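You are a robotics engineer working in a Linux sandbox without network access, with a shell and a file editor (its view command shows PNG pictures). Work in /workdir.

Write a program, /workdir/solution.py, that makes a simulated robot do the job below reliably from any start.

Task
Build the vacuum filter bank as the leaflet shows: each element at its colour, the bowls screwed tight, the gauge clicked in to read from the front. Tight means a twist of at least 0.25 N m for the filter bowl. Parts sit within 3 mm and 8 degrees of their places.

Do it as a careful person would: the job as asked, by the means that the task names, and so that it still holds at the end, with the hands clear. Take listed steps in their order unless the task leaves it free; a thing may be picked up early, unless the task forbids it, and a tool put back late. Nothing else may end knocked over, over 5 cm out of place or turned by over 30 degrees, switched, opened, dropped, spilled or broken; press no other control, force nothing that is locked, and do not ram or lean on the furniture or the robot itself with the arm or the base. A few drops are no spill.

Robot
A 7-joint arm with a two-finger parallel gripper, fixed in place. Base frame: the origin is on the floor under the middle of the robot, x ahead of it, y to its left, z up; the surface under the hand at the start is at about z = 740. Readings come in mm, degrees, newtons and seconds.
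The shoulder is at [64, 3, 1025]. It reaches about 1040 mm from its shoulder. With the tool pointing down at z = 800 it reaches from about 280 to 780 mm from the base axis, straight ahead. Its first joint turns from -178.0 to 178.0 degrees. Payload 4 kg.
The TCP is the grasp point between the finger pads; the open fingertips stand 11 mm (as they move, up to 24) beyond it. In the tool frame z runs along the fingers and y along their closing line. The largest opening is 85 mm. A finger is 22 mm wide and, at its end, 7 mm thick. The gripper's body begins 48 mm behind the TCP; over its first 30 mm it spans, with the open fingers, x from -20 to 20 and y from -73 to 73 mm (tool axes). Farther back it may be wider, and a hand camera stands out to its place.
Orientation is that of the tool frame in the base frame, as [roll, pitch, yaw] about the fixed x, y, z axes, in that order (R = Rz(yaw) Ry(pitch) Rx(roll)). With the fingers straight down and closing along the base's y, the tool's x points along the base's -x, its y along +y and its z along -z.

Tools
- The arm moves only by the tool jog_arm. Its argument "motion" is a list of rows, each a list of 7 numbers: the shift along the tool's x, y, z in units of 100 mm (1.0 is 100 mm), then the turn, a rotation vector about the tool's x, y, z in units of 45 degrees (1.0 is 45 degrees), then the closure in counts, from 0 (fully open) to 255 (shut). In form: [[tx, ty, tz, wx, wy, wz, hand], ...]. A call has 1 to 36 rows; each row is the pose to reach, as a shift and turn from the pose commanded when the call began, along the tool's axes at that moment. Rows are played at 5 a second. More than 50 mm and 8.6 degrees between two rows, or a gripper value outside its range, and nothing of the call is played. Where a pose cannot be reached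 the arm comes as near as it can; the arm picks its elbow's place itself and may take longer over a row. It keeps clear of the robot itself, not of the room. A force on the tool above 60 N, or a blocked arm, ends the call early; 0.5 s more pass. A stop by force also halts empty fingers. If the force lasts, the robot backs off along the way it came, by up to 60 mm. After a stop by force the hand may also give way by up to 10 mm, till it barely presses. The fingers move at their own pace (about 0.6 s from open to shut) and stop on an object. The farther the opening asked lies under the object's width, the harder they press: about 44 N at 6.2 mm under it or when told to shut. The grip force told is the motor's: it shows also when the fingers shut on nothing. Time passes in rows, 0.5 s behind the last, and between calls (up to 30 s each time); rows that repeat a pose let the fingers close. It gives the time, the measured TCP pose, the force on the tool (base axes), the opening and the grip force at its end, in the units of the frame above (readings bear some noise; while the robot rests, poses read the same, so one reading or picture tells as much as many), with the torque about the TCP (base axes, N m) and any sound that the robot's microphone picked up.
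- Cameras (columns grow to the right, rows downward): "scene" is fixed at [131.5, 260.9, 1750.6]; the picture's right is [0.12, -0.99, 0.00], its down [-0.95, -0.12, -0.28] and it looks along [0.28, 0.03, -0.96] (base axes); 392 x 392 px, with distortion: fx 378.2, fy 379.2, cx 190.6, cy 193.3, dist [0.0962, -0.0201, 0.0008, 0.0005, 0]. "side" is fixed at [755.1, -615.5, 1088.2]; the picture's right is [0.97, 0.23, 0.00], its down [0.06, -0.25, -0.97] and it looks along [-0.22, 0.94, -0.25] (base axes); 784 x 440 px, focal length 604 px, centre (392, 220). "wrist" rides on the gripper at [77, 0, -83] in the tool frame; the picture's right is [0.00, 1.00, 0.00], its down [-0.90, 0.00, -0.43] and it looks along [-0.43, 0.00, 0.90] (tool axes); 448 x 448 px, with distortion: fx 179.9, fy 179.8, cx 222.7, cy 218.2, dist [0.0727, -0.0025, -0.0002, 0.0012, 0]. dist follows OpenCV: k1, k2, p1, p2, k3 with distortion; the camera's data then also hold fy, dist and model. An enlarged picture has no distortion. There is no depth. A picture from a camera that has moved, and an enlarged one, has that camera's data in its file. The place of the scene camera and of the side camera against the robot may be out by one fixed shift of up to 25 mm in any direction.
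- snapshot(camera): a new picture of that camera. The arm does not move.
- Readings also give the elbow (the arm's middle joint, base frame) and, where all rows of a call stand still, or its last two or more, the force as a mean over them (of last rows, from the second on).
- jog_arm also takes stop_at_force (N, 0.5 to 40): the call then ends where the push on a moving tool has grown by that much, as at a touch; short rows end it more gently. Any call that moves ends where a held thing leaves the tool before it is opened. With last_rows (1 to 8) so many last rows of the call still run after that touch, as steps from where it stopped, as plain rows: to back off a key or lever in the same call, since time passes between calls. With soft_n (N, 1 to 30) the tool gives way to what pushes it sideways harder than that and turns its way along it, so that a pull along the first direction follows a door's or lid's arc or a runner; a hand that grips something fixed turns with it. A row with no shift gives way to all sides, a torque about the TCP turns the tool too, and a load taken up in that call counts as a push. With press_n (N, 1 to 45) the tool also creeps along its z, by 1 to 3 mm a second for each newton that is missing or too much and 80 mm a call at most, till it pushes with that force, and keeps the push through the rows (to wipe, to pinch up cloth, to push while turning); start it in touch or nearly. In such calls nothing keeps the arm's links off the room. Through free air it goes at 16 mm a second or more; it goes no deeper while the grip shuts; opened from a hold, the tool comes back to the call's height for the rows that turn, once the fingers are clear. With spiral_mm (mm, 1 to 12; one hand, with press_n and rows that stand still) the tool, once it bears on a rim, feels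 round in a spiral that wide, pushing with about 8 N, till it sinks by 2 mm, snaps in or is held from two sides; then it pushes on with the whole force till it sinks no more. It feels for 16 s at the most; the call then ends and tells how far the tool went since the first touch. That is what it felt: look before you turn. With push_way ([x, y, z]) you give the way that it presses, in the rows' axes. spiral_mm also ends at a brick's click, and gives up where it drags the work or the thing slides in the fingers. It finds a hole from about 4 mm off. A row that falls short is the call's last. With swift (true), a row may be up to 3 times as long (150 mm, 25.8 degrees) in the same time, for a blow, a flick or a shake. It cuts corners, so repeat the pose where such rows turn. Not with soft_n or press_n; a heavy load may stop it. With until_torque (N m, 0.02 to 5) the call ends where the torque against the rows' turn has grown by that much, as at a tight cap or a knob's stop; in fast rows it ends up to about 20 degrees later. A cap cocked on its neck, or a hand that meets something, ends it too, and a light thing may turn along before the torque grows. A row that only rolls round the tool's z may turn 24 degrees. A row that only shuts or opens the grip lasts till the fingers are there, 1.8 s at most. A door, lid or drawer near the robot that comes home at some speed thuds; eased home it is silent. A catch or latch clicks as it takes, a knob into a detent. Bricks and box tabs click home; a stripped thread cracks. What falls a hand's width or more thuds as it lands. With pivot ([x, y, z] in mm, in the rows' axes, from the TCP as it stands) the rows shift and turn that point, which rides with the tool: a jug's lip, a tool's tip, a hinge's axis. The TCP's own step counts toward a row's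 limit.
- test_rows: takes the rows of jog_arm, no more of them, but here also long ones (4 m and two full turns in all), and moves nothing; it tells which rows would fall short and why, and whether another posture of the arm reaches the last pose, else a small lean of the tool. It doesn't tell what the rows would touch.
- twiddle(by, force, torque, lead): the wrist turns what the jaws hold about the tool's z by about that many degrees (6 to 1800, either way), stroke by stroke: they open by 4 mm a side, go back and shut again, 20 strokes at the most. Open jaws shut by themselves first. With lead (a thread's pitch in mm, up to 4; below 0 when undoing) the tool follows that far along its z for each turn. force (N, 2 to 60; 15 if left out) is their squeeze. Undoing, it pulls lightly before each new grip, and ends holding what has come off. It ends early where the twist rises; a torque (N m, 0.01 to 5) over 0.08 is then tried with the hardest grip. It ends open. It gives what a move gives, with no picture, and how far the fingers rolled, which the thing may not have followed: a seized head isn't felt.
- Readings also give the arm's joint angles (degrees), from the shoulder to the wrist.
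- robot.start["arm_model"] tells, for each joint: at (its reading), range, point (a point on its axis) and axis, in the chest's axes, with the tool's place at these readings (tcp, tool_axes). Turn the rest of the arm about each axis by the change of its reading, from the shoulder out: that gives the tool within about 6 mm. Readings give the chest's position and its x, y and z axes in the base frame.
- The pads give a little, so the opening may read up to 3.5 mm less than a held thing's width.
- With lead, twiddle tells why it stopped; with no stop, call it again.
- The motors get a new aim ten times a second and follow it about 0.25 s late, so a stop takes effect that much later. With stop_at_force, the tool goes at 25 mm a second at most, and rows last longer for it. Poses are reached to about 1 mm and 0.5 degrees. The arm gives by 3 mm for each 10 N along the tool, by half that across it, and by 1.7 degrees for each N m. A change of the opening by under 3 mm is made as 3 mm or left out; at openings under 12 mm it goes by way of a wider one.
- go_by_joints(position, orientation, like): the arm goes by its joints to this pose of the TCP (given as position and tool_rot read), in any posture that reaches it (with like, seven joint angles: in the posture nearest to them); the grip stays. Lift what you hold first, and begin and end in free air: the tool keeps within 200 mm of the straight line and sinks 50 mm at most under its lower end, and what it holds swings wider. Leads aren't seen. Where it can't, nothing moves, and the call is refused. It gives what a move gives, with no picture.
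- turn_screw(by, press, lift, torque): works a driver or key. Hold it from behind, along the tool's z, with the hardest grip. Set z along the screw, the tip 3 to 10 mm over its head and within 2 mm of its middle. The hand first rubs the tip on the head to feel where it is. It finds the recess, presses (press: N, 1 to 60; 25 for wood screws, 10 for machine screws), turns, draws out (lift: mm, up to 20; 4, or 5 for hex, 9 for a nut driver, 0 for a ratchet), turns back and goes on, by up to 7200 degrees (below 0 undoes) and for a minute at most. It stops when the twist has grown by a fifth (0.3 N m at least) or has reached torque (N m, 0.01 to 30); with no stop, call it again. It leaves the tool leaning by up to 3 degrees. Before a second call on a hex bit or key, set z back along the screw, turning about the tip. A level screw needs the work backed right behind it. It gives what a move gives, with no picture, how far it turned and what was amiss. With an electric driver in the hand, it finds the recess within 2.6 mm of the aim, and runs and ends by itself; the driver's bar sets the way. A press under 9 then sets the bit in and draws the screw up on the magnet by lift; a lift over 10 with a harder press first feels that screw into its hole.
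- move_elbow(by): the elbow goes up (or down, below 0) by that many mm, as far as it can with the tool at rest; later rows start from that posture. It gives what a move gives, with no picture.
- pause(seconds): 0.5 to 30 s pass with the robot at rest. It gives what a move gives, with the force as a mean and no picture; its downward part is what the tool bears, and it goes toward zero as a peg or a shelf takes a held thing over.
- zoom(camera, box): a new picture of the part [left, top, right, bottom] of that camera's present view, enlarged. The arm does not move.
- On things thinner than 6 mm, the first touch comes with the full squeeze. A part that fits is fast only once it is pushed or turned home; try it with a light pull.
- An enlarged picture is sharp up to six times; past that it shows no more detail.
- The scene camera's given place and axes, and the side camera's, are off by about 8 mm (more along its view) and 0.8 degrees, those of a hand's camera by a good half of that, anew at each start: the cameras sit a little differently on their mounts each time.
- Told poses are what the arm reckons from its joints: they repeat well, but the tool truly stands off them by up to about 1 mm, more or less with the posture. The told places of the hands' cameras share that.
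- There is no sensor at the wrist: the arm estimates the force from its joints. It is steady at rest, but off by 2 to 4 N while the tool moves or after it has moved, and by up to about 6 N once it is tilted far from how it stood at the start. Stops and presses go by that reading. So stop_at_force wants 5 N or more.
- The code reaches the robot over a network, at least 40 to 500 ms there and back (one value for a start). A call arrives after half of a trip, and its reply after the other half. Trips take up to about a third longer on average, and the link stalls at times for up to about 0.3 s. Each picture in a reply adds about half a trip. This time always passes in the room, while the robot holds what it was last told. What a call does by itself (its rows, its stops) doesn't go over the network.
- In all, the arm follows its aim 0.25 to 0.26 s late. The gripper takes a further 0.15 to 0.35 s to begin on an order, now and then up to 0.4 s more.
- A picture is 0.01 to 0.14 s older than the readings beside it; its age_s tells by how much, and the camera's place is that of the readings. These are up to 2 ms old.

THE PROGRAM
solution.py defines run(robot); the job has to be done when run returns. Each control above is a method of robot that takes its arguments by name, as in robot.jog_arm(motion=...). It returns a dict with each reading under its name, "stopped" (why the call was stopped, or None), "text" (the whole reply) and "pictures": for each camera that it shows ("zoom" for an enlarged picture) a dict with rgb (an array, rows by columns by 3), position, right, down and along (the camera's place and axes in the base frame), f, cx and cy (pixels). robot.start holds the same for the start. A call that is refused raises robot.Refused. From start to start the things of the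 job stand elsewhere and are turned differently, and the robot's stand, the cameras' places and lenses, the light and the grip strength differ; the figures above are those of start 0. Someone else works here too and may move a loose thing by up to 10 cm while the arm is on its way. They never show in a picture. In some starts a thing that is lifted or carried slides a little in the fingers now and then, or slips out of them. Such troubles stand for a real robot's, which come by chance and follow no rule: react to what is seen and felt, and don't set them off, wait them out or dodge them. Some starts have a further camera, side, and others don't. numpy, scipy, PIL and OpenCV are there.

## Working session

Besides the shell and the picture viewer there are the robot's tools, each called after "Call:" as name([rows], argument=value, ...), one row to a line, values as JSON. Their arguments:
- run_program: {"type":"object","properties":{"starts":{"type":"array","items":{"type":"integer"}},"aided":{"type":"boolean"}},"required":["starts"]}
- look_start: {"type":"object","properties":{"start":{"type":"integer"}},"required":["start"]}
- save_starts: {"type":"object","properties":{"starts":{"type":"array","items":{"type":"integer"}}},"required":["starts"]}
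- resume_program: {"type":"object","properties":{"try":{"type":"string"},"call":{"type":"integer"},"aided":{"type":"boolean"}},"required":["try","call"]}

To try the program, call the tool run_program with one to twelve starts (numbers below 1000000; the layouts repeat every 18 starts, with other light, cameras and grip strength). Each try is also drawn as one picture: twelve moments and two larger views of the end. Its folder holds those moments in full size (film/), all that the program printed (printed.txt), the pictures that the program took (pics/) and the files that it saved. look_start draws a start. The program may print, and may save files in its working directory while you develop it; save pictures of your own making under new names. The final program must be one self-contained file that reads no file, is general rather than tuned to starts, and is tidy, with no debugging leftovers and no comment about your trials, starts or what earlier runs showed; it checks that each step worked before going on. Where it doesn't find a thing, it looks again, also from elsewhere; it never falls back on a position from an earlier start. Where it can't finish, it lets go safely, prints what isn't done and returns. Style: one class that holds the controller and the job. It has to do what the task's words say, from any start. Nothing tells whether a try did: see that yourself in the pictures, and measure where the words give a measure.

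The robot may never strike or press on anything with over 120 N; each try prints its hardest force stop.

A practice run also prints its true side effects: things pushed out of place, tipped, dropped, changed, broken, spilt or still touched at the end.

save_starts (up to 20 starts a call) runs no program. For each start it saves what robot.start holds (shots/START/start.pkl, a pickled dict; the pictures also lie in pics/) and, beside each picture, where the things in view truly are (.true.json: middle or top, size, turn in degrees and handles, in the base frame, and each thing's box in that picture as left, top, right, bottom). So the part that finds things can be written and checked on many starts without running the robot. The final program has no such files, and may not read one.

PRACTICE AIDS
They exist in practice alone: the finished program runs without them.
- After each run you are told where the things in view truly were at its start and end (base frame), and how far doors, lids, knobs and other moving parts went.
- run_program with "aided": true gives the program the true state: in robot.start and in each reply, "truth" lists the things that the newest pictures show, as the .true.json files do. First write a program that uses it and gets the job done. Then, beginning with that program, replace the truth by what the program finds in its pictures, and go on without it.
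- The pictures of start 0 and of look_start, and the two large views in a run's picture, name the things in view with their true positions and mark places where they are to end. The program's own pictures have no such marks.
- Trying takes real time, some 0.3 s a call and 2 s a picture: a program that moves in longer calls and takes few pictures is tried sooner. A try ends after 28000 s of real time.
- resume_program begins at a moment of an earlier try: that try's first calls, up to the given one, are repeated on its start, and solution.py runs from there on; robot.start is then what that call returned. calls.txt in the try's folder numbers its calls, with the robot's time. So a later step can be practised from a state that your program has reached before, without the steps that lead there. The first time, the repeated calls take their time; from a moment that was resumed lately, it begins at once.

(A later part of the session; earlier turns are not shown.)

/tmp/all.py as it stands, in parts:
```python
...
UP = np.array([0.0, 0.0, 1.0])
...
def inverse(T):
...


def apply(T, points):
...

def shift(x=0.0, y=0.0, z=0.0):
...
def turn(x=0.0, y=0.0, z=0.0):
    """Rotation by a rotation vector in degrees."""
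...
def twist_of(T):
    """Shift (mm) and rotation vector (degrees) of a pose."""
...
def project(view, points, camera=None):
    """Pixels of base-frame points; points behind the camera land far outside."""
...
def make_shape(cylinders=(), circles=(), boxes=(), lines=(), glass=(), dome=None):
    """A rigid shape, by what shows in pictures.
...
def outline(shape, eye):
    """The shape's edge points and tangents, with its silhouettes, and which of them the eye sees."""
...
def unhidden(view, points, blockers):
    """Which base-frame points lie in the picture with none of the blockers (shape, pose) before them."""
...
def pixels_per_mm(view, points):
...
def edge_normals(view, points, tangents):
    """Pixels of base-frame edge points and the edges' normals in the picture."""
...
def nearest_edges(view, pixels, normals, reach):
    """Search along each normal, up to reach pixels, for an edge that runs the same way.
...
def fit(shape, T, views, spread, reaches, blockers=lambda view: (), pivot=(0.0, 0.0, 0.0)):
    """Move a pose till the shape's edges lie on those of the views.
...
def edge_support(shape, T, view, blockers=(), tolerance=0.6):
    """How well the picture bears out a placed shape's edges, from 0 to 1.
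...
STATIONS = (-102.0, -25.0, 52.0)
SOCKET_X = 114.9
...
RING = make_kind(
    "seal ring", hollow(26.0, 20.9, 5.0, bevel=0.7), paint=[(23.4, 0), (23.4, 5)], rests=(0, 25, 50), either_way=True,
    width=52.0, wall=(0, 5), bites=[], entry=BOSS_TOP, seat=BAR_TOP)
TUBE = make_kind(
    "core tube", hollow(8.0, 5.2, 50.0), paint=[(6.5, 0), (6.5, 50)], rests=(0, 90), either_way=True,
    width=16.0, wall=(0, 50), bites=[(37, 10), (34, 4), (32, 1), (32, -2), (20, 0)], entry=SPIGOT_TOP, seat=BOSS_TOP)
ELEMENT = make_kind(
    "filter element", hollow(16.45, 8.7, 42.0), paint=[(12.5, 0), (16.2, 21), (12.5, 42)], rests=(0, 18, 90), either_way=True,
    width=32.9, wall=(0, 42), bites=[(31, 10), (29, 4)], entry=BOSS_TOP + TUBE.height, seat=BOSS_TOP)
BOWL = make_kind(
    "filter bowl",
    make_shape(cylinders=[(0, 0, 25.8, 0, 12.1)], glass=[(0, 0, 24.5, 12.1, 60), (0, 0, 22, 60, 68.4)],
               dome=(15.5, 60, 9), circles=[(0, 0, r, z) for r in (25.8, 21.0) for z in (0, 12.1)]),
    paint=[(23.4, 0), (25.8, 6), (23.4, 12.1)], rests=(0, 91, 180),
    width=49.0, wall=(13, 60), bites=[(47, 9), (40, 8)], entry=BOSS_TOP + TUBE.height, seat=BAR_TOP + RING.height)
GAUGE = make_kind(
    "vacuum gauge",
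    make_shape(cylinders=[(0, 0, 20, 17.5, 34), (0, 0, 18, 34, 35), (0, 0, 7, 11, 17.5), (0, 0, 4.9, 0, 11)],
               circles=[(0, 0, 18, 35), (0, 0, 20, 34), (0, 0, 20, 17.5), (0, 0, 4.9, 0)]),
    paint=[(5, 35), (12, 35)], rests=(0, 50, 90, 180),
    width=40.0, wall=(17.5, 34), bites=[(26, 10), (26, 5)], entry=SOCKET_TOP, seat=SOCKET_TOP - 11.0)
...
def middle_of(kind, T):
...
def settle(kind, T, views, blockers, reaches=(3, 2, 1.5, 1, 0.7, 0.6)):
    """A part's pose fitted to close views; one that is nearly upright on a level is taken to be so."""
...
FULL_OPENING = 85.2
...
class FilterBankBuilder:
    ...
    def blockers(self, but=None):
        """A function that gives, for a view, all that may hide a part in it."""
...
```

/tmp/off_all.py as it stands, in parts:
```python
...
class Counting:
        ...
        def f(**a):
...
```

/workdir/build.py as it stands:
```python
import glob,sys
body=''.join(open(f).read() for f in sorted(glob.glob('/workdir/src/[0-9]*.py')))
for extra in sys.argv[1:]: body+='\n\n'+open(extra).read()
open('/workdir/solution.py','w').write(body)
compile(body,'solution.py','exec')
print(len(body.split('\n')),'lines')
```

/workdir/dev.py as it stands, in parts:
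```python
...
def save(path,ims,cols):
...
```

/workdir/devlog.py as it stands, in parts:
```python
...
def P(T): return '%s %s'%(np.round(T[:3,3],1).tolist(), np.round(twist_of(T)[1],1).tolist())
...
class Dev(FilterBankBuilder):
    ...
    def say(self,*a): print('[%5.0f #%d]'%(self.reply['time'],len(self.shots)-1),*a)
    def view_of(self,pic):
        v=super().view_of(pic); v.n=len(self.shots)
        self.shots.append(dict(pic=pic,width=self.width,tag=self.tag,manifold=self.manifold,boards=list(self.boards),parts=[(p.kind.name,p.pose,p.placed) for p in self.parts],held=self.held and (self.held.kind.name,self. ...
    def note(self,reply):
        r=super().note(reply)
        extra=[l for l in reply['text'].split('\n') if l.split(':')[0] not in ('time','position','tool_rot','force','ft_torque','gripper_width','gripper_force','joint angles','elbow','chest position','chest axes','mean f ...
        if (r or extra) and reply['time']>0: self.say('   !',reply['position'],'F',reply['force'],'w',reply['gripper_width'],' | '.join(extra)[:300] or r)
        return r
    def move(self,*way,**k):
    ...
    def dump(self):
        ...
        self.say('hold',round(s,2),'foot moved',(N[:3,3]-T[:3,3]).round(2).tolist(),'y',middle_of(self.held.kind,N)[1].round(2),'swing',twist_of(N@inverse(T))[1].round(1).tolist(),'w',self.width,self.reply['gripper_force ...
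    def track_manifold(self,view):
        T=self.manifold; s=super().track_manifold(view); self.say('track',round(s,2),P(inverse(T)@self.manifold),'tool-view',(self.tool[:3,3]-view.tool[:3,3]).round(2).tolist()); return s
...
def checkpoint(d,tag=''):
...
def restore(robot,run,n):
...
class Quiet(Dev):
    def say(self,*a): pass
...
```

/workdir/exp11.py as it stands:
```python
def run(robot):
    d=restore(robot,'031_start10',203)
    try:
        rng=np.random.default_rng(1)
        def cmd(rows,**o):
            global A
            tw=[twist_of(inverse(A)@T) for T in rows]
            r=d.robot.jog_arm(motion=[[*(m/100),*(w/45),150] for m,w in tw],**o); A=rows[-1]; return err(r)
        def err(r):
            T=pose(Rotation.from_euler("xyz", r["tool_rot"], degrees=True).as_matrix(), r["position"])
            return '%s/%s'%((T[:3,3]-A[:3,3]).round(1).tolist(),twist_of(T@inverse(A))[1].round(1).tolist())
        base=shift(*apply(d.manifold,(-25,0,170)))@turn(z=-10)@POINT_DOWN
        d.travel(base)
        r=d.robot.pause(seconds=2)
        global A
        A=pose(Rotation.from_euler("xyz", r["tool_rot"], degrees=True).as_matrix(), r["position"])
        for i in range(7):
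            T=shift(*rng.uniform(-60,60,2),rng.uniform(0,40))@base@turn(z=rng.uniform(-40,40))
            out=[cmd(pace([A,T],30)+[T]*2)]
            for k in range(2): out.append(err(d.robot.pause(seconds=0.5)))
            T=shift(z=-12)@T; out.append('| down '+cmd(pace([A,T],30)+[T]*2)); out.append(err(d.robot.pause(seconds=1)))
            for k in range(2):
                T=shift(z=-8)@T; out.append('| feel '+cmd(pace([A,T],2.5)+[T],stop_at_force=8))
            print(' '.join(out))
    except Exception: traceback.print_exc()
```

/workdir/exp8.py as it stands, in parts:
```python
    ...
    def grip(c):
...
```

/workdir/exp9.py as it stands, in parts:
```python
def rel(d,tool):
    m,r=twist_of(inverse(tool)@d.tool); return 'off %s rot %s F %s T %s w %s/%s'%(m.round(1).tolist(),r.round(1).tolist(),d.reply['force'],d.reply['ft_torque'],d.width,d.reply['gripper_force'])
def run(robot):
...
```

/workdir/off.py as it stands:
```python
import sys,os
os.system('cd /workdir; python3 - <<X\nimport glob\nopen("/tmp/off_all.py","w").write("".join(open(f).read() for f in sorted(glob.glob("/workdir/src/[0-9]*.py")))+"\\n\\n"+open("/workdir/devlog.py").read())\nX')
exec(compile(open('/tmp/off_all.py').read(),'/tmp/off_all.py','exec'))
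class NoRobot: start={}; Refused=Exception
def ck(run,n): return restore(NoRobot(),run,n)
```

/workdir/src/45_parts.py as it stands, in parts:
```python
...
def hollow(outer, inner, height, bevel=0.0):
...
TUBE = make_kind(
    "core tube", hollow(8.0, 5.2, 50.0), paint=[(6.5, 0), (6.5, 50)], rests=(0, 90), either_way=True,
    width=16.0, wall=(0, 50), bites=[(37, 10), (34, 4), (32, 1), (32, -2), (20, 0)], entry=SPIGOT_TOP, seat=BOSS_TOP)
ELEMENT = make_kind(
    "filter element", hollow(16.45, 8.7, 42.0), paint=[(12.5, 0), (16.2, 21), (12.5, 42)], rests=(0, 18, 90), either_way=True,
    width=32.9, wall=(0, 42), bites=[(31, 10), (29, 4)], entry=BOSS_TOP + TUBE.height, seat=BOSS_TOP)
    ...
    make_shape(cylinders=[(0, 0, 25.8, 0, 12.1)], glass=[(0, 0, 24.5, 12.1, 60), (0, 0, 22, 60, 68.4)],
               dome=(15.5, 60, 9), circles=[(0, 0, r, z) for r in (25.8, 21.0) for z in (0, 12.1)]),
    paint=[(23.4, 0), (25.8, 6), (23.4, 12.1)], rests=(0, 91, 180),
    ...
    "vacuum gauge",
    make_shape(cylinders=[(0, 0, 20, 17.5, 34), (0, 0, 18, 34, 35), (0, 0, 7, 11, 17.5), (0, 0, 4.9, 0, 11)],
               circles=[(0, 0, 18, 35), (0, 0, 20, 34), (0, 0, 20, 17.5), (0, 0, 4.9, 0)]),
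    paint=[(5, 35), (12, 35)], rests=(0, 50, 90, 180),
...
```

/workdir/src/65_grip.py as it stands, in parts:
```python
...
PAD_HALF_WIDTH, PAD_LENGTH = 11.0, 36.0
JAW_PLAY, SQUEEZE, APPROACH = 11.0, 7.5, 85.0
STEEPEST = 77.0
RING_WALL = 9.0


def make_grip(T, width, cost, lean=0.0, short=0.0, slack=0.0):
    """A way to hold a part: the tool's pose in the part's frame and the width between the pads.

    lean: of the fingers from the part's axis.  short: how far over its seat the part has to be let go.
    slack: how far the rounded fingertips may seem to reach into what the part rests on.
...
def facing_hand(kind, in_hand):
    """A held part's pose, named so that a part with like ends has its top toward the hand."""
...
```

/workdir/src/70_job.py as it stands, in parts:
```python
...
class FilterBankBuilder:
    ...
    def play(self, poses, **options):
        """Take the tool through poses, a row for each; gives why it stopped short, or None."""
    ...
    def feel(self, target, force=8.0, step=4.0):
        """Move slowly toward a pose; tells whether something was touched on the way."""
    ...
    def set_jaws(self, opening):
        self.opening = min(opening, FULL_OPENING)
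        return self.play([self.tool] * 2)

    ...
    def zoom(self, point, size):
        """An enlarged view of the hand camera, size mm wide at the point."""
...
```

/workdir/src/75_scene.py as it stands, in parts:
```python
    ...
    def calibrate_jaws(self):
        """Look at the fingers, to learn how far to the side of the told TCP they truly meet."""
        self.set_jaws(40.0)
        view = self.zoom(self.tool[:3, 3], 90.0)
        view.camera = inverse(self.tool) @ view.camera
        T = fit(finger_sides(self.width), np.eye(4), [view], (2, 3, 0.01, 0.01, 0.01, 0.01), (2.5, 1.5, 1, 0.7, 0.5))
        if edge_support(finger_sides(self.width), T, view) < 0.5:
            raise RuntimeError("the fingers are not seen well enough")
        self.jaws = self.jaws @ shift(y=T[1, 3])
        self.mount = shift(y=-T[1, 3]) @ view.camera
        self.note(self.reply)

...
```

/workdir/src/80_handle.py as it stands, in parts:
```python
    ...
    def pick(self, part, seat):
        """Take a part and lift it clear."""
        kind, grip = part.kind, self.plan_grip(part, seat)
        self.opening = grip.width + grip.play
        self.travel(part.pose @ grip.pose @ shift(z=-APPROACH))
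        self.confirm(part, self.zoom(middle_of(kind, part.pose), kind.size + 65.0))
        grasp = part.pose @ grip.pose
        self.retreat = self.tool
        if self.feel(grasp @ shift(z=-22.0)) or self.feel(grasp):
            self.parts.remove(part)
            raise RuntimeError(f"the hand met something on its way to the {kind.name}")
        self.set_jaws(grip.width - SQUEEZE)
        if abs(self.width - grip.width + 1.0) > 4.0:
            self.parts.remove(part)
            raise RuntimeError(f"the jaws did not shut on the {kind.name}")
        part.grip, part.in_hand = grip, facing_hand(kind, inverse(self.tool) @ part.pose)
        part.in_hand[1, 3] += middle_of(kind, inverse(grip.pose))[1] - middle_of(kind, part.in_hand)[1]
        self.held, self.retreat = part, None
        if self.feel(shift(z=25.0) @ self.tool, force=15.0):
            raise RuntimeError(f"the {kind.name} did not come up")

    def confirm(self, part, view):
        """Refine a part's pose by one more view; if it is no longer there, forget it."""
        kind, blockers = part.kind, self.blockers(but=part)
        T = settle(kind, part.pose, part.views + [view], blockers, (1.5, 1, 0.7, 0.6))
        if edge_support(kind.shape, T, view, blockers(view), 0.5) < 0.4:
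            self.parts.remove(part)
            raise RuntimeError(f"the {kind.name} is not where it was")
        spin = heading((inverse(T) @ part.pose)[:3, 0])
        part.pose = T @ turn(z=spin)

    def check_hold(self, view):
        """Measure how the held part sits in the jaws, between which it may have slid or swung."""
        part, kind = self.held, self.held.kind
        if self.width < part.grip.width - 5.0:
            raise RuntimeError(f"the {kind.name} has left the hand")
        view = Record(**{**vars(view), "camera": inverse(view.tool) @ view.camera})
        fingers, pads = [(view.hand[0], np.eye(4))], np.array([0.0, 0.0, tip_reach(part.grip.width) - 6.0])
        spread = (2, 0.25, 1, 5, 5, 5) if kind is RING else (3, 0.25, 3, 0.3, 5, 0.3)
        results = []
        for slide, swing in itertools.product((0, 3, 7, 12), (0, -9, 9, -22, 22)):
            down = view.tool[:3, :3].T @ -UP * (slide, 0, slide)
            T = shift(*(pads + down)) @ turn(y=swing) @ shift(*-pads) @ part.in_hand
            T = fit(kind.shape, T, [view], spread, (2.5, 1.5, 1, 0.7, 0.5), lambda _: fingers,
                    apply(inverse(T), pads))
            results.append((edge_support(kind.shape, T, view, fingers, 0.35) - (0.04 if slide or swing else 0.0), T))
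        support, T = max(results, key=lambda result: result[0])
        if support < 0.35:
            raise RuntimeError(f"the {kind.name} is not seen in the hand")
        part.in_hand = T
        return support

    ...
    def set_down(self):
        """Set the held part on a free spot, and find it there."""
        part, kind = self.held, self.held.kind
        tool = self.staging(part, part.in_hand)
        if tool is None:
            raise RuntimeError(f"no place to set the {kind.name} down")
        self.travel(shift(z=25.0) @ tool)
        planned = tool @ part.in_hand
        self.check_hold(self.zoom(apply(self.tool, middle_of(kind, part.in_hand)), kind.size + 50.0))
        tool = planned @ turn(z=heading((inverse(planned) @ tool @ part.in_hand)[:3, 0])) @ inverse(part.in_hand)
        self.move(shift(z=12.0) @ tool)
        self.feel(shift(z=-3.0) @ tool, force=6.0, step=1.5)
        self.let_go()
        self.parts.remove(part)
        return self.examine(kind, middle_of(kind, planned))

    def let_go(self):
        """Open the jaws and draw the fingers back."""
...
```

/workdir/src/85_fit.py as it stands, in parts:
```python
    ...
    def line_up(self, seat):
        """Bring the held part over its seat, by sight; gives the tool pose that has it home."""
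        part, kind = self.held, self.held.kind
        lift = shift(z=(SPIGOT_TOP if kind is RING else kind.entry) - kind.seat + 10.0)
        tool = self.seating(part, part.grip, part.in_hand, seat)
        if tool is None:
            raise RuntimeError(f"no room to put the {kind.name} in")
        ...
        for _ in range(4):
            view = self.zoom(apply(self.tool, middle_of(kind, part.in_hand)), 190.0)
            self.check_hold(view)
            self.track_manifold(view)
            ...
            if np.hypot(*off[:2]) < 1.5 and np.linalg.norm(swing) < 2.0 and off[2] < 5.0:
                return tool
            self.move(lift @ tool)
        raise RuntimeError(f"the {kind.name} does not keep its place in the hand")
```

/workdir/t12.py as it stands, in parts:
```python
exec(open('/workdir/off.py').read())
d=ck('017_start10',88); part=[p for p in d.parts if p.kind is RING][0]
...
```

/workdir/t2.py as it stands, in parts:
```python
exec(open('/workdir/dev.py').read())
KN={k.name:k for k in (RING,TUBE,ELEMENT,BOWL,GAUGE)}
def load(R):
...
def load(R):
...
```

```bash
cd /workdir; python3 - <<'E'
s=open('src/80_handle.py').read()
a=s.index("        self.set_jaws(grip.width - SQUEEZE)"); b=s.index("    def confirm(")
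s=s[:a]+'''        self.set_jaws(grip.width - SQUEEZE)
        if abs(self.width - grip.width + 1.0) > 4.0:
            self.parts.remove(part)
            raise RuntimeError(f"the jaws did not shut on the {kind.name}")
        self.note_hold(part, grip)
        self.held, self.retreat = part, None
        if self.feel(shift(z=25.0) @ self.tool, force=15.0):
            raise RuntimeError(f"the {kind.name} did not come up")

    def note_hold(self, part, grip):
        """Measure how a part sits in the shut jaws while it still rests at its known height."""
        kind = part.kind
        view = self.zoom(middle_of(kind, part.pose), HOLD_VIEW)
        centring = middle_of(kind, inverse(grip.pose))[1] - middle_of(kind, inverse(view.tool) @ part.pose)[1]
        T = shift(*(centring * view.tool[:3, 1])) @ part.pose
        T = fit(kind.shape, T, [view], (1, 1, 0.02, 0.02, 0.02, 0.02), (1.5, 1, 0.7, 0.5), self.blockers(but=part))
        part.grip, part.in_hand = grip, facing_hand(kind, inverse(view.tool) @ T)

'''+s[b:]
a=s.index("        spread = (2, 0.25, 1, 5, 5, 5) if kind is RING"); b=s.index("        support, T = max(results")
s=s[:a]+'''        down, results = view.tool[:3, :3].T @ -UP * (1, 0, 1), []
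        for spread, swings, doubt in RING_SLIPS if kind is RING else SLIPS:
            for slide, swing in itertools.product((0, 3, 7, 12), swings):
                T = shift(*(pads + slide * down)) @ turn(y=swing) @ shift(*-pads) @ part.in_hand
                T = fit(kind.shape, T, [view], spread, (2.5, 1.5, 1, 0.7, 0.5), lambda _: fingers, apply(inverse(T), pads))
                results.append((edge_support(kind.shape, T, view, fingers, 0.35) - doubt - 0.03 * bool(slide or swing), T))
'''+s[b:]
s=s.replace("self.zoom(apply(self.tool, middle_of(kind, part.in_hand)), kind.size + 50.0)","self.zoom(apply(self.tool, middle_of(kind, part.in_hand)), HOLD_VIEW)")
open('src/80_handle.py','w').write(s)
s=open('src/65_grip.py').read()
s=s.replace("JAW_PLAY, SQUEEZE, APPROACH = 11.0, 7.5, 85.0","JAW_PLAY, SQUEEZE, APPROACH = 11.0, 12.0, 85.0")
s=s.replace("RING_WALL = 9.0\n","""RING_WALL = 9.0
HOLD_VIEW = 170.0

# How a part may have moved between the pads: the spread of its pose, the swings to try, and the doubt about it.
SLIPS = (((0.02, 0.25, 3, 0.02, 0.02, 0.02), (0,), 0.0), ((3, 0.25, 3, 0.3, 5, 0.3), (0, -9, 9, -22, 22), 0.1))
RING_SLIPS = (((2, 0.25, 1, 5, 5, 5), (0, -9, 9, -22, 22), 0.0),)
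""")
open('src/65_grip.py','w').write(s)
s=open('src/70_job.py').read()
s=s.replace("self.opening = min(opening, FULL_OPENING)","self.opening = float(np.clip(opening, 0.0, FULL_OPENING))")
open('src/70_job.py','w').write(s)
s=open('src/85_fit.py').read()
s=s.replace("middle_of(kind, part.in_hand)), 190.0)","middle_of(kind, part.in_hand)), HOLD_VIEW)")
s=s.replace("""                return tool
            self.move(lift""","""                return shift(*(home[:3, 3] - (view.tool @ part.in_hand)[:3, 3])) @ self.tool
            self.move(lift""")
s+='''
    def lower(self, tool, force):
        """Lower the held part into its mate, feeling round where it lands on the rim; gives its height over home."""
        entry = self.held.kind.entry - self.held.kind.seat
        if self.feel(shift(z=-2.5) @ tool, force, 2.5) and self.tool[2, 3] - tool[2, 3] > entry - 4.5:
            self.play([self.tool] * 2, press_n=9.0, spiral_mm=4.0)
            tool = shift(z=tool[2, 3] - self.tool[2, 3]) @ self.tool
            self.feel(shift(z=-2.5) @ tool, force, 2.5)
        return self.tool[2, 3] - tool[2, 3]
'''
open('src/85_fit.py','w').write(s)
s=open('devlog.py').read()
s=s.replace("    def track_manifold(self,view):","""    def note_hold(self,part,grip):
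        T=inverse(self.tool)@part.pose; super().note_hold(part,grip); self.shots[-1]['tag']='ref'; self.shots[-1]['hold']=(part.kind.name,part.in_hand); self.say('ref moved',(middle_of(part.kind,part.in_hand)-middle_of(part.kind,T)).round(2).tolist(),'w',self.width,self.reply['gripper_force'])
    def track_manifold(self,view):""")
s=s.replace("self.shots.append(dict(pic=pic,","self.shots.append(dict(pic=pic,told=self.tool@inverse(self.jaws),mount=self.mount,seat=self.camera_seat,")
open('devlog.py','w').write(s)
E
cat > exp12.py <<'E'
def rel(d,tool):
    m=d.tool[:3,3]-tool[:3,3]; r=twist_of(d.tool@inverse(tool))[1]; return 'off %s rot %s F %s T %s w %s/%s'%(m.round(1).tolist(),r.round(1).tolist(),d.reply['force'],d.reply['ft_torque'],d.width,d.reply['gripper_force'])
def after(d,part,seat):
    kind=part.kind; part.placed=True; part.pose=d.manifold@seat
    v=d.zoom(middle_of(kind,part.pose),130); d.shots[-1]['tag']='after'
    T=settle(kind,part.pose,[v],d.blockers(part)); d.say('after',P(inverse(part.pose)@T),round(edge_support(kind.shape,T,v,d.blockers(part)(v),.5),2))
def run(robot):
    d=restore(robot,'031_start10',203)
    try:
        for k,x in enumerate(STATIONS):
            kind=ELEMENT
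            part=[p for p in d.parts if p.kind is kind and not p.placed and p.station in (None,k)][0]
            seat=shift(x,0,kind.seat)
            d.pick(part,seat); tool=d.line_up(seat)
            h=d.lower(shift((0,1.4,2.8)[k],0,0)@tool,8.0); d.say('in',round(h,1),rel(d,tool))
            d.let_go(); after(d,part,seat)
        checkpoint(d,'elements')
        kind=BOWL
        part=[p for p in d.parts if p.kind is kind and not p.placed][0]; seat=shift(STATIONS[0],0,kind.seat)
        d.pick(part,seat); tool=d.line_up(seat)
        h=d.lower(tool,8.0); d.say('in',round(h,1),rel(d,tool))
        checkpoint(d,'bowl on')
        for i in range(2):
            d.note(d.robot.twiddle(by=360,force=25,torque=0.45,lead=2.0)); d.say('tw',rel(d,tool))
            v=d.zoom(middle_of(kind,d.manifold@seat),130)
            T=fit(kind.shape,d.manifold@seat@shift(z=h-2*i-2),[v],(.3,.3,5,.01,.01,.01),(4,3,2,1,.7),lambda v:[v.hand]); d.say('bowl',P(inverse(d.manifold@seat)@T))
    except Exception: traceback.print_exc()
    d.dump()
E
python3 build.py devlog.py exp12.py
```

```text
1514 lines
```

Call:
resume_program(try="031_start10", call=203)

```text
start 10: the program ran to its end; ended at 744 s after 66 calls; force stops 0; side effects: none; picture: runs/033_start10/film.png
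truly, at the start (base frame, mm): filter manifold middle [447.0, -92.0, 770.0], turned -95.0 degrees; seal ring middle [382.0, 305.0, 760.0], turned 90.0 degrees; core tube middle [330.0, 304.0, 773.0], turned 171.0 degrees; white filter element middle [512.0, 167.0, 769.0], turned 44.0 degrees; seal ring middle [382.0, 220.0, 760.0], turned 90.0 degrees; core tube middle [456.0, 220.0, 773.0], turned 90.0 degrees; yellow filter element middle [531.0, 340.0, 769.0], turned 50.0 degrees; seal ring middle [382.0, 135.0, 760.0], turned 90.0 degrees; core tube middle [630.0, 66.0, 765.0], turned 76.0 degrees; green filter element middle [528.0, 220.0, 769.0], turned 90.0 degrees; filter bowl middle [503.0, -315.0, 782.0], turned 90.0 degrees; filter bowl middle [503.0, -400.0, 782.0], turned 90.0 degrees; filter bowl middle [503.0, -485.0, 782.0], turned 90.0 degrees; vacuum gauge middle [398.0, -400.0, 768.0], turned -90.0 degrees; parts board middle [448.0, 220.0, 750.0], turned -90.0 degrees; leaflet middle [783.0, -86.0, 873.0], turned -87.0 degrees
truly, at the end (base frame, mm): filter manifold middle [448.0, -91.0, 770.0], turned -95.0 degrees; seal ring middle [442.0, -144.0, 772.0], turned -158.0 degrees; core tube middle [451.0, -68.0, 810.0], turned 37.0 degrees; white filter element middle [457.0, 8.0, 806.0], turned -95.0 degrees; seal ring middle [457.0, 9.0, 772.0], turned 27.0 degrees; core tube middle [457.0, 9.0, 810.0], turned -38.0 degrees; yellow filter element middle [451.0, -68.0, 806.0], turned -122.0 degrees; seal ring middle [450.0, -68.0, 772.0], turned -6.0 degrees; core tube middle [443.0, -144.0, 810.0], turned -169.0 degrees; green filter element middle [448.0, -148.0, 850.0], turned -158.0 degrees; filter bowl middle [503.0, -315.0, 782.0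], turned 90.0 degrees; filter bowl middle [503.0, -400.0, 782.0], turned 90.0 degrees; filter bowl middle [457.0, 9.0, 811.0], turned 24.0 degrees; vacuum gauge middle [398.0, -400.0, 768.0], turned -90.0 degrees; parts board middle [448.0, 220.0, 750.0], turned -90.0 degrees; leaflet middle [783.0, -86.0, 873.0], turned -87.0 degrees
 29.6
[  612 #12] track 0.91 [-0.2, -0.3, -0.4] [0.0, 0.0, 0.1] tool-view [-0.3, 0.04, 0.04]
[  614 #13] hold 0.63 foot moved [-0.0, -0.05, 0.0] y 0.05 swing [0.0, -0.0, 0.0] w 32.3 29.3
[  614 #13] track 0.89 [-0.2, 0.1, 0.3] [0.0, -0.0, -0.0] tool-view [0.19, -0.24, -0.34]
[  618 #13]    ! [444.2, -143.8, 879.7] F [-0.1, -1.4, 2.3] w 32.3 stopped in row 8: the force on the tool changed by as much as was asked; the commanded pose now lies on the row's line, as far along as the tool got
[  635 #13]    ! [443.1, -144.7, 879.8] F [2.2, -1.1, 7.4] w 31.9 the tool went since the first touch: [-1.1, -0.6, 0.2]
[  637 #13]    ! [443.9, -145.0, 879.3] F [1.0, 0.6, 1.8] w 31.9 stopped in row 4: the force on the tool changed by as much as was asked; the commanded pose now lies on the row's line, as far along as the tool got
[  637 #13] in 48.4 off [0.8, -1.4, 48.4] rot [-0.7, -0.8, 0.1] F [1.0, 0.6, 1.8] T [0.1, 0.02, -0.01] w 31.9/29.5
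[  641 #14] after [-6.8, -5.2, 1.2] [-4.3, 8.1, 0.0] 0.35
[  641 #14] checkpoint 253 elements
[  641 #14] grip filter bowl at [ 503. -485.  748.] stance [-48, 657, 807, 0, 0, 3] lean 0 w 49.0 True 0.1s
[  648 #15] confirm 0.55 [0.1, 0.1, -0.0] [-0.0, 0.0, -0.0]
[  656 #16] ref moved [-0.56, 0.16, 0.29] w 49.0 29.6
[  665 #17] hold 0.6 foot moved [0.0, -0.04, 0.1] y -0.03 swing [0.0, 0.0, -0.0] w 49.0 29.6
[  665 #17] track 0.93 [-0.0, -0.1, 0.0] [-0.0, 0.0, -0.0] tool-view [-0.03, 0.18, -0.12]
[  668 #18] hold 0.57 foot moved [0.0, 0.02, -0.01] y -0.01 swing [0.0, 0.0, -0.0] w 49.0 30.4
[  668 #18] track 0.91 [-0.2, -0.1, 0.1] [-0.0, 0.0, 0.0] tool-view [-0.02, 0.0, -0.39]
[  675 #18]    ! [456.9, 9.1, 840.8] F [0.8, -0.3, 1.1] w 49.0 stopped in row 30: the force on the tool changed by as much as was asked; the commanded pose now lies on the row's line, as far along as the tool got
[  675 #18] in 5.5 off [0.8, 0.1, 5.5] rot [0.0, 0.1, 0.0] F [0.8, -0.3, 1.1] T [0.08, 0.23, -0.03] w 49.0/30.0
[  675 #18] checkpoint 265 bowl on
[  709 #18]    ! [456.5, 8.9, 839.3] F [-0.2, 0.6, 0.4] w 73.3 fingers rolled: 360.0 | strokes: 4
[  709 #18] tw off [0.4, -0.1, 4.0] rot [-0.1, -0.4, 0.2] F [-0.2, 0.6, 0.4] T [0.05, -0.11, 0.08] w 73.3/0.1
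[  709 #19] bowl [0.3, 0.4, 4.3] [-0.0, 0.0, -0.0]
[  744 #19]    ! [457.1, 9.4, 838.5] F [1.1, -0.8, -0.1] w 73.7 fingers rolled: 360.0 | strokes: 4
[  744 #19] tw off [1.0, 0.4, 3.2] rot [-0.8, -0.9, 0.2] F [1.1, -0.8, -0.1] T [0.19, 0.1, 0.12] w 73.7/0.2
[  744 #20] bowl [0.1, 1.0, 2.4] [-0.0, 0.0, 0.0]
```

```bash
cd /workdir; grep -v "confirm" $(ls -d runs/* | tail -1)/printed.txt | cut -c1-330 | head -36
```

```text
[  494 #-1] grip filter element at [512. 167. 748.] stance [20, 482, 792, 0, 0, 8] lean 0 w 32.9 True 0.2s
[  508 #1] ref moved [-0.44, 0.09, 0.39] w 31.9 29.6
[  517 #2] hold 0.71 foot moved [-0.0, -0.19, 1.18] y 0.1 swing [-0.0, -0.0, 0.0] w 31.9 29.5
[  517 #2] track 0.92 [-0.6, -0.2, 0.1] [0.0, 0.0, -0.0] tool-view [-0.03, 0.02, -0.04]
[  520 #3] hold 0.72 foot moved [-0.0, -0.05, -0.02] y 0.05 swing [-0.0, -0.0, 0.0] w 31.9 29.4
[  520 #3] track 0.93 [0.4, 0.0, 0.1] [0.0, 0.0, -0.0] tool-view [-0.22, 0.59, -0.14]
[  527 #3] in -1.3 off [0.2, -0.8, -1.3] rot [0.0, 0.0, 0.0] F [-0.6, -2.2, 5.6] T [0.31, -0.03, 0.17] w 31.9/29.6
[  531 #4] after [0.7, -0.1, -0.9] [-0.1, 0.1, 0.0] 0.81
[  531 #4] grip filter element at [531. 340. 748.] stance [36, 581, 792, 0, 0, -6] lean 0 w 32.9 True 0.1s
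[  546 #6] ref moved [-0.11, 0.21, 0.24] w 32.3 29.8
[  557 #7] hold 0.73 foot moved [-0.0, 0.03, 1.46] y -0.03 swing [-0.0, -0.0, 0.0] w 32.3 29.9
[  557 #7] track 0.91 [0.2, 0.2, -0.5] [-0.0, 0.0, -0.0] tool-view [0.14, 0.46, -0.21]
[  559 #8] hold 0.74 foot moved [-0.0, 0.01, 0.0] y -0.02 swing [-0.0, -0.0, 0.0] w 32.3 30.0
[  559 #8] track 0.92 [-0.0, 0.1, 0.5] [-0.0, 0.0, -0.0] tool-view [0.08, 0.35, -0.39]
[  563 #8]    ! [450.1, -67.8, 878.8] F [1.5, 1.2, 0.0] w 32.3 stopped in row 8: the force on the tool changed by as much as was asked; the commanded pose now lies on the row's line, as far along as the tool got
[  583 #8]    ! [451.2, -68.2, 829.4] F [0.9, -0.6, 8.4] w 31.9 the tool went since the first touch: [1.1, -0.4, -0.1]
[  584 #8] in -1.0 off [2.0, -0.4, -1.0] rot [-0.3, 0.0, 1.4] F [-0.1, -0.6, 13.0] T [0.14, 0.14, -0.03] w 31.9/29.9
[  588 #9] after [0.5, 1.2, -1.3] [-0.1, 0.1, 0.0] 0.82
[  588 #9] grip filter element at [528. 220. 748.] stance [25, 517, 792, 0, 0, -5] lean 0 w 32.9 True 0.1s
[  604 #11] ref moved [-0.46, 0.26, 0.62] w 32.3 28.9
[  612 #12] hold 0.66 foot moved [-0.0, -0.34, 0.82] y 0.1 swing [0.0, -0.0, 0.0] w 32.3 29.6
[  612 #12] track 0.91 [-0.2, -0.3, -0.4] [0.0, 0.0, 0.1] tool-view [-0.3, 0.04, 0.04]
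[  614 #13] hold 0.63 foot moved [-0.0, -0.05, 0.0] y 0.05 swing [0.0, -0.0, 0.0] w 32.3 29.3
[  614 #13] track 0.89 [-0.2, 0.1, 0.3] [0.0, -0.0, -0.0] tool-view [0.19, -0.24, -0.34]
[  618 #13]    ! [444.2, -143.8, 879.7] F [-0.1, -1.4, 2.3] w 32.3 stopped in row 8: the force on the tool changed by as much as was asked; the commanded pose now lies on the row's line, as far along as the tool got
[  635 #13]    ! [443.1, -144.7, 879.8] F [2.2, -1.1, 7.4] w 31.9 the tool went since the first touch: [-1.1, -0.6, 0.2]
[  637 #13]    ! [443.9, -145.0, 879.3] F [1.0, 0.6, 1.8] w 31.9 stopped in row 4: the force on the tool changed by as much as was asked; the commanded pose now lies on the row's line, as far along as the tool got
[  637 #13] in 48.4 off [0.8, -1.4, 48.4] rot [-0.7, -0.8, 0.1] F [1.0, 0.6, 1.8] T [0.1, 0.02, -0.01] w 31.9/29.5
[  641 #14] after [-6.8, -5.2, 1.2] [-4.3, 8.1, 0.0] 0.35
[  641 #14] checkpoint 253 elements
[  641 #14] grip filter bowl at [ 503. -485.  748.] stance [-48, 657, 807, 0, 0, 3] lean 0 w 49.0 True 0.1s
[  656 #16] ref moved [-0.56, 0.16, 0.29] w 49.0 29.6
[  665 #17] hold 0.6 foot moved [0.0, -0.04, 0.1] y -0.03 swing [0.0, 0.0, -0.0] w 49.0 29.6
[  665 #17] track 0.93 [-0.0, -0.1, 0.0] [-0.0, 0.0, -0.0] tool-view [-0.03, 0.18, -0.12]
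[  668 #18] hold 0.57 foot moved [0.0, 0.02, -0.01] y -0.01 swing [0.0, 0.0, -0.0] w 49.0 30.4
[  668 #18] track 0.91 [-0.2, -0.1, 0.1] [-0.0, 0.0, 0.0] tool-view [-0.02, 0.0, -0.39]
```

```bash
cd /workdir
cat > /tmp/a.py <<'E'
exec(open('/workdir/t2.py').read())
D,V=load('033_start10')
for n in (1,2,3,6,7,11,12,16,17):
    s=V[n].shot; print(n,s['tag'],(inverse(s['told'])@V[n].told)[:3,3].round(2), V[n].centre.round(1),V[n].focal.round(0))
ims=[]
for a,b in ((1,3),(6,8),(16,18)):
    A,B=V[a],V[b]
    s=A.focal[0]/B.focal[0]; M=np.array([[s,0,A.centre[0]-s*B.centre[0]],[0,s,A.centre[1]-s*B.centre[1]]])
    W=cv2.warpAffine(B.rgb,M,(448,448))
    g=lambda x:np.sqrt(x.mean(2))*18
    im=np.clip(np.dstack([g(A.rgb),g(W),g(W)]),0,255).astype(np.uint8)[130:354,112:336]
    ims.append(cv2.resize(im,None,fx=2,fy=2,interpolation=cv2.INTER_CUBIC))
save('/workdir/v/a.png',ims,3)
E
python3 /tmp/a.py
```

```text
1 ref [ 76.76   0.27 -82.8 ] [219.  166.4] [345. 345.]
2 hold [ 7.666e+01  2.000e-02 -8.263e+01] [218.  165.4] [347. 347.]
3 hold [ 77.12  -0.35 -82.73] [219.7 166.6] [349. 349.]
6 ref [ 76.86   0.1  -82.67] [219.8 167.1] [347. 347.]
7 hold [ 77.12  -0.18 -82.74] [219.8 167.1] [347. 347.]
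11 ref [ 76.94   0.21 -83.1 ] [218.8 167.7] [348. 348.]
12 hold [ 76.7    0.32 -82.33] [218.  166.6] [349. 349.]
16 ref [ 77.08  -0.21 -82.83] [219.8 172. ] [349. 349.]
17 hold [ 7.689e+01 -5.000e-02 -8.264e+01] [218.9 170.8] [351. 351.]
```

View /workdir/v/a.png

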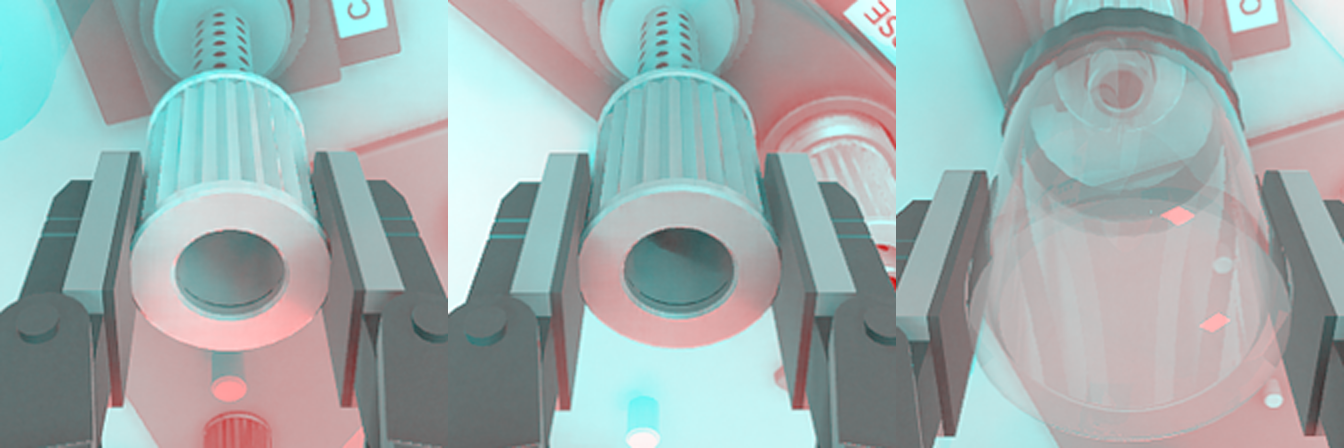

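```bash
cd /workdir; cat dev.py | sed -n 1,200p | cut -c1-220; cat > /tmp/a.py <<'E'
exec(open('/workdir/t2.py').read())
D,V=load('033_start10'); D2,V2=load('031_start10')
ims=[]
for v,box in ((V[6],(160,150,290,320)),(V2[18],(165,130,295,300))):
    k,T=v.shot['hold']; T=v.camera@inverse(v.shot['mount'])@T if 'mount' in v.shot else v.tool@T
    im=cv2.resize(np.clip(v.rgb*1.5,0,255).astype(np.uint8),None,fx=5,fy=5,interpolation=cv2.INTER_CUBIC)
    Pt,Tn,vis=outline(KN[k].shape,apply(inverse(T),v.camera[:3,3]))
    for u in project(v,apply(T,Pt[vis])): cv2.circle(im,tuple(int(round(x)) for x in (u+0.5)*5-0.5),2,(255,0,255),-1)
    ims.append(im[box[1]*5:box[3]*5,box[0]*5:box[2]*5])
cv2.imwrite('/workdir/v/a.png',np.hstack(ims)[...,::-1])
E
python3 /tmp/a.py
```

```text
import pickle,glob,sys
from scipy.optimize import least_squares
open('/tmp/all.py','w').write(''.join(open(f).read() for f in sorted(glob.glob('/workdir/src/[0-9]*.py'))))
exec(compile(open('/tmp/all.py').read(),'/tmp/all.py','exec'))
def overlay(view,items,scale=2):
    im=cv2.resize(np.clip(view.rgb*(150/np.percentile(view.rgb,85)),0,255).astype(np.uint8),None,fx=scale,fy=scale,interpolation=cv2.INTER_CUBIC)
    for shape,T in items:
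        P,Tn,vis=outline(shape,apply(inverse(T),view.camera[:3,3]))
        for u in project(view,apply(T,P[vis])):
            if np.abs(u).max()<5000: cv2.circle(im,tuple(int(round(x)) for x in (u+0.5)*scale-0.5),1,(255,0,255),-1)
    return im
def save(path,ims,cols):
    h=max(i.shape[0] for i in ims); w=max(i.shape[1] for i in ims); rows=(len(ims)+cols-1)//cols
    W=np.zeros((h*rows,w*cols,3),np.uint8)
    for k,i in enumerate(ims): W[h*(k//cols):h*(k//cols)+i.shape[0],w*(k%cols):w*(k%cols)+i.shape[1]]=i
    cv2.imwrite(path,W[...,::-1])
def dimfit(views,build,par,free,reaches,verbose=True):
    """par: dict; build(par)->list of (shape,T,view indices); camera correction in par c0..c5"""
    told=[v.told for v in views]
    def cam(p,i): return told[i]@shift(p['c0'],p['c1'],p['c2'])@turn(p['c3'],p['c4'],p['c5'])
    for reach in reaches:
        obs=[]
        for i,v in enumerate(views): v.camera=cam(par,i)
        for k,(shape,T,idx) in enumerate(build(par)):
            for i in idx:
                v=views[i]; eye=apply(inverse(T),v.camera[:3,3]); P,Tn,vis=outline(shape,eye)
                px,n=edge_normals(v,apply(T,P),Tn@T[:3,:3].T); vis&=inside(v,px,8)
                if vis.sum()<3: continue
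                ppm=v.focal[0]/np.linalg.norm(eye)
                off,w=nearest_edges(v,px[vis],n[vis],max(2,reach*ppm))
                obs.append((k,i,vis,px[vis]+off[:,None]*n[vis],n[vis],w/ppm))
        def res(x):
            p=dict(par); p.update(zip(free,x)); B=build(p); out=[]
            for k,i,vis,tg,n,w in obs:
                shape,T,_=B[k]; c=cam(p,i); P,_,_=outline(shape,apply(inverse(T),c[:3,3]))
                out.append(((project(views[i],apply(T,P[vis]),c)-tg)*n).sum(1)*w)
            return np.concatenate(out+[0.003*(x-x0)])
        x0=np.array([par[f] for f in free],float)
        r=least_squares(lambda d:res(x0+d),0*x0,loss='cauchy',f_scale=max(0.12,reach/4),max_nfev=8); par.update(zip(free,x0+np.clip(r.x,-reach,reach)))
        if verbose: print(reach,'med',np.median(np.abs(r.fun)).round(3))
    for i,v in enumerate(views): v.camera=cam(par,i)
    return par
```

View /workdir/v/a.png

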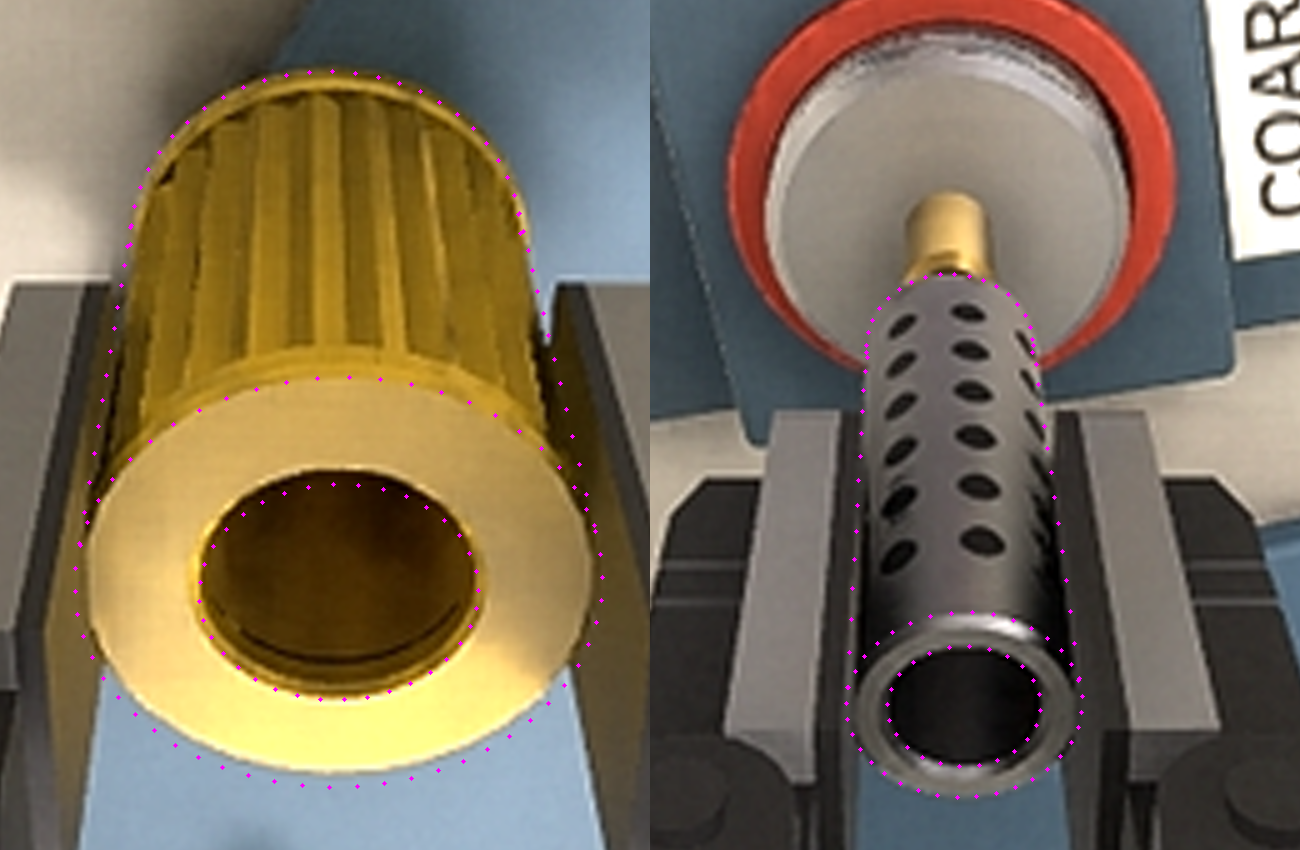

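```bash
cd /workdir; cat > /tmp/a.py <<'E'
exec(open('/workdir/off.py').read())
import sys
exec(open('/workdir/t2.py').read().replace("exec(open('/workdir/dev.py').read())","import glob\nfrom scipy.optimize import least_squares"))
d=ck('031_start10',150)
D,V=load('033_start10'); D2,V2=load('031_start10')
def radial(kind,items,feats):
    # items: (pose, views); per-feature circle radius + pose xy
    xy=np.zeros((len(items),2)); par=np.array([f[0] for f in feats],float)
    for reach in (0.8,0.6,0.5,0.4,0.4):
        obs=[]
        for i,(T,views) in enumerate(items):
            for v in views:
                for j,(r,z) in enumerate(feats):
                    sh=make_shape(cylinders=kind.shape.cylinders*(1,1,0.97,1,1),circles=[(0,0,par[j],z)]); 
                    Tt=shift(*xy[i])@T
                    pts,tn,seen=outline(sh,apply(inverse(Tt),v.camera[:3,3])); n=len(sh.points); pts,tn=pts[:n][seen[:n]],tn[:n][seen[:n]]
                    if len(pts)<3: continue
                    ok=unhidden(v,apply(Tt,pts),[v.hand]); pts,tn=pts[ok],tn[ok]
                    if len(pts)<3: continue
                    px,nn=edge_normals(v,apply(Tt,pts),tn@T[:3,:3].T); sc=pixels_per_mm(v,apply(Tt,pts)).mean()
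                    off,w=nearest_edges(v,px,nn,max(2,reach*sc)); obs.append((i,j,v,pts/(par[j],par[j],1),px+off[:,None]*nn,nn,w/sc))
        def res(x):
            p=x[:len(feats)]; q=x[len(feats):].reshape(-1,2)
            return np.concatenate([((project(v,apply(shift(*q[i])@items[i][0],u*(p[j],p[j],1)))-tg)*nn).sum(1)*w for i,j,v,u,tg,nn,w in obs])
        r=least_squares(res,np.r_[par,xy.ravel()],loss='cauchy',f_scale=0.15); par=r.x[:len(feats)]; xy=r.x[len(feats):].reshape(-1,2)
    print(kind.name,[(round(a,2),f[1]) for a,f in zip(par,feats)],xy.round(2).tolist(),np.median(np.abs(r.fun)).round(3))
for kind,feats in ((ELEMENT,[(16.1,0),(16.1,42),(9.1,42)]),(TUBE,[(8,0),(7.9,50),(5.3,50)]),(BOWL,[(25.8,0),(25.8,12.1),(21,0),(21,12.1)]),(GAUGE,[(18,35),(20,34),(20,17.5)])):
    items=[(p.pose,p.views) for p in d.parts if p.kind is kind]
    radial(kind,items,feats)
    if kind is ELEMENT:
        for dz in (-.5,.5): radial(kind,items,[(r,z+dz*(z>0)) for r,z in feats])
E
python3 /tmp/a.py
```

```text
filter element [(np.float64(16.31), 0), (np.float64(16.02), 42), (np.float64(9.07), 42)] [[-0.09, -0.05], [-0.13, -0.09], [-0.09, -0.22]] 0.129
filter element [(np.float64(16.24), 0.0), (np.float64(16.36), 41.5), (np.float64(-3903.78), 41.5)] [[0.11, -0.28], [0.18, -0.25], [0.02, 0.01]] 0.121
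filter element [(np.float64(16.24), 0.0), (np.float64(15.97), 42.5), (np.float64(9.08), 42.5)] [[-0.22, 0.11], [-0.26, 0.05], [-0.03, 0.02]] 0.139
core tube [(np.float64(7.91), 0), (np.float64(7.86), 50), (np.float64(5.26), 50)] [[0.23, -0.34], [0.28, -0.39], [0.14, 0.19]] 0.107
filter bowl [(np.float64(25.78), 0), (np.float64(25.8), 12.1), (np.float64(-17976466.85), 0), (np.float64(21.38), 12.1)] [[0.17, 0.07], [0.08, 0.04], [0.1, 0.03]] 0.129
vacuum gauge [(np.float64(17.94), 35), (np.float64(19.75), 34), (np.float64(19.69), 17.5)] [[0.05, -0.01]] 0.093
```

```bash
cd /workdir; python3 - <<'E'
s=open('src/45_parts.py').read()
s=s.replace("hollow(16.45, 8.7, 42.0), paint=[(12.5, 0), (16.2, 21), (12.5, 42)]","hollow(16.15, 9.1, 42.0), paint=[(12.5, 0), (16.0, 21), (12.5, 42)]")
s=s.replace("hollow(8.0, 5.2, 50.0)","hollow(7.9, 5.25, 50.0)")
s=s.replace("for r in (25.8, 21.0) for z in (0, 12.1)","for r in (25.8, 21.2) for z in (0, 12.1)")
s=s.replace("(0, 0, 20, 17.5, 34), (0, 0, 18, 34, 35)","(0, 0, 19.9, 17.5, 34), (0, 0, 18, 34, 35)").replace("(0, 0, 20, 34), (0, 0, 20, 17.5), (0, 0, 4.9, 0)","(0, 0, 19.75, 34), (0, 0, 19.75, 17.5), (0, 0, 4.9, 0)")
open('src/45_parts.py','w').write(s)
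s=open('src/75_scene.py').read()
s=s.replace("view.camera = inverse(self.tool) @ view.camera\n","view.camera = self.mount\n").replace("self.mount = shift(y=-T[1, 3]) @ view.camera","self.mount = shift(y=-T[1, 3]) @ self.mount")
open('src/75_scene.py','w').write(s)
E
cat > exp13.py <<'E'
def rel(d,tool):
    m=d.tool[:3,3]-tool[:3,3]; r=twist_of(d.tool@inverse(tool))[1]; return 'off %s rot %s F %s T %s w %s/%s'%(m.round(1).tolist(),r.round(1).tolist(),d.reply['force'],d.reply['ft_torque'],d.width,d.reply['gripper_force'])
def run(robot):
    d=restore(robot,'033_start10',265)
    try:
        tool=d.tool; kind=BOWL; seat=shift(STATIONS[0],0,kind.seat); part=d.held
        for i in range(2):
            d.note(d.robot.twiddle(by=1800,force=25,torque=0.45,lead=2.0)); d.say('tw',rel(d,tool)); print(d.reply['text'] if i==0 else '', list(d.reply))
            d.held=None; part.placed=True; part.pose=d.manifold@seat
            v=d.zoom(middle_of(kind,d.manifold@seat),220); d.track_manifold(v)
            T=fit(kind.shape,d.manifold@seat,[v],(.3,.3,5,.01,.01,.01),(4,3,2,1,.7),lambda v:[v.hand]); d.say('bowl',P(inverse(d.manifold@seat)@T))
        d.opening=60; d.play([d.tool]*2); d.set_jaws(35); tool=d.tool; d.say('shut',rel(d,tool))
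        for a in (0.3,0.5):
            d.play([d.tool@turn(z=k) for k in np.arange(1,25,1.0)],until_torque=a); d.say('until',a,rel(d,tool))
            d.note(d.robot.pause(seconds=1)); d.say('pause',rel(d,tool))
        d.set_jaws(60);  d.say('open',rel(d,tool))
        v=d.zoom(middle_of(kind,d.manifold@seat),220); d.track_manifold(v)
        d.move(shift(z=60)@d.tool)
        checkpoint(d,'bowl0')
        kind=GAUGE; part=[p for p in d.parts if p.kind is kind][0]; seat=shift(SOCKET_X,0,kind.seat)
        d.pick(part,seat); tool=d.line_up(seat); checkpoint(d,'gauge hover')
        d.move(shift(z=14)@tool)
        for i in range(14):
            d.play([shift(z=-1.5)@d.tool]*2); d.say(' push',rel(d,tool))
            if d.reply['force'][2]>32: break
    except Exception: traceback.print_exc()
    d.dump()
E
python3 build.py devlog.py exp13.py
```

```text
1513 lines
```

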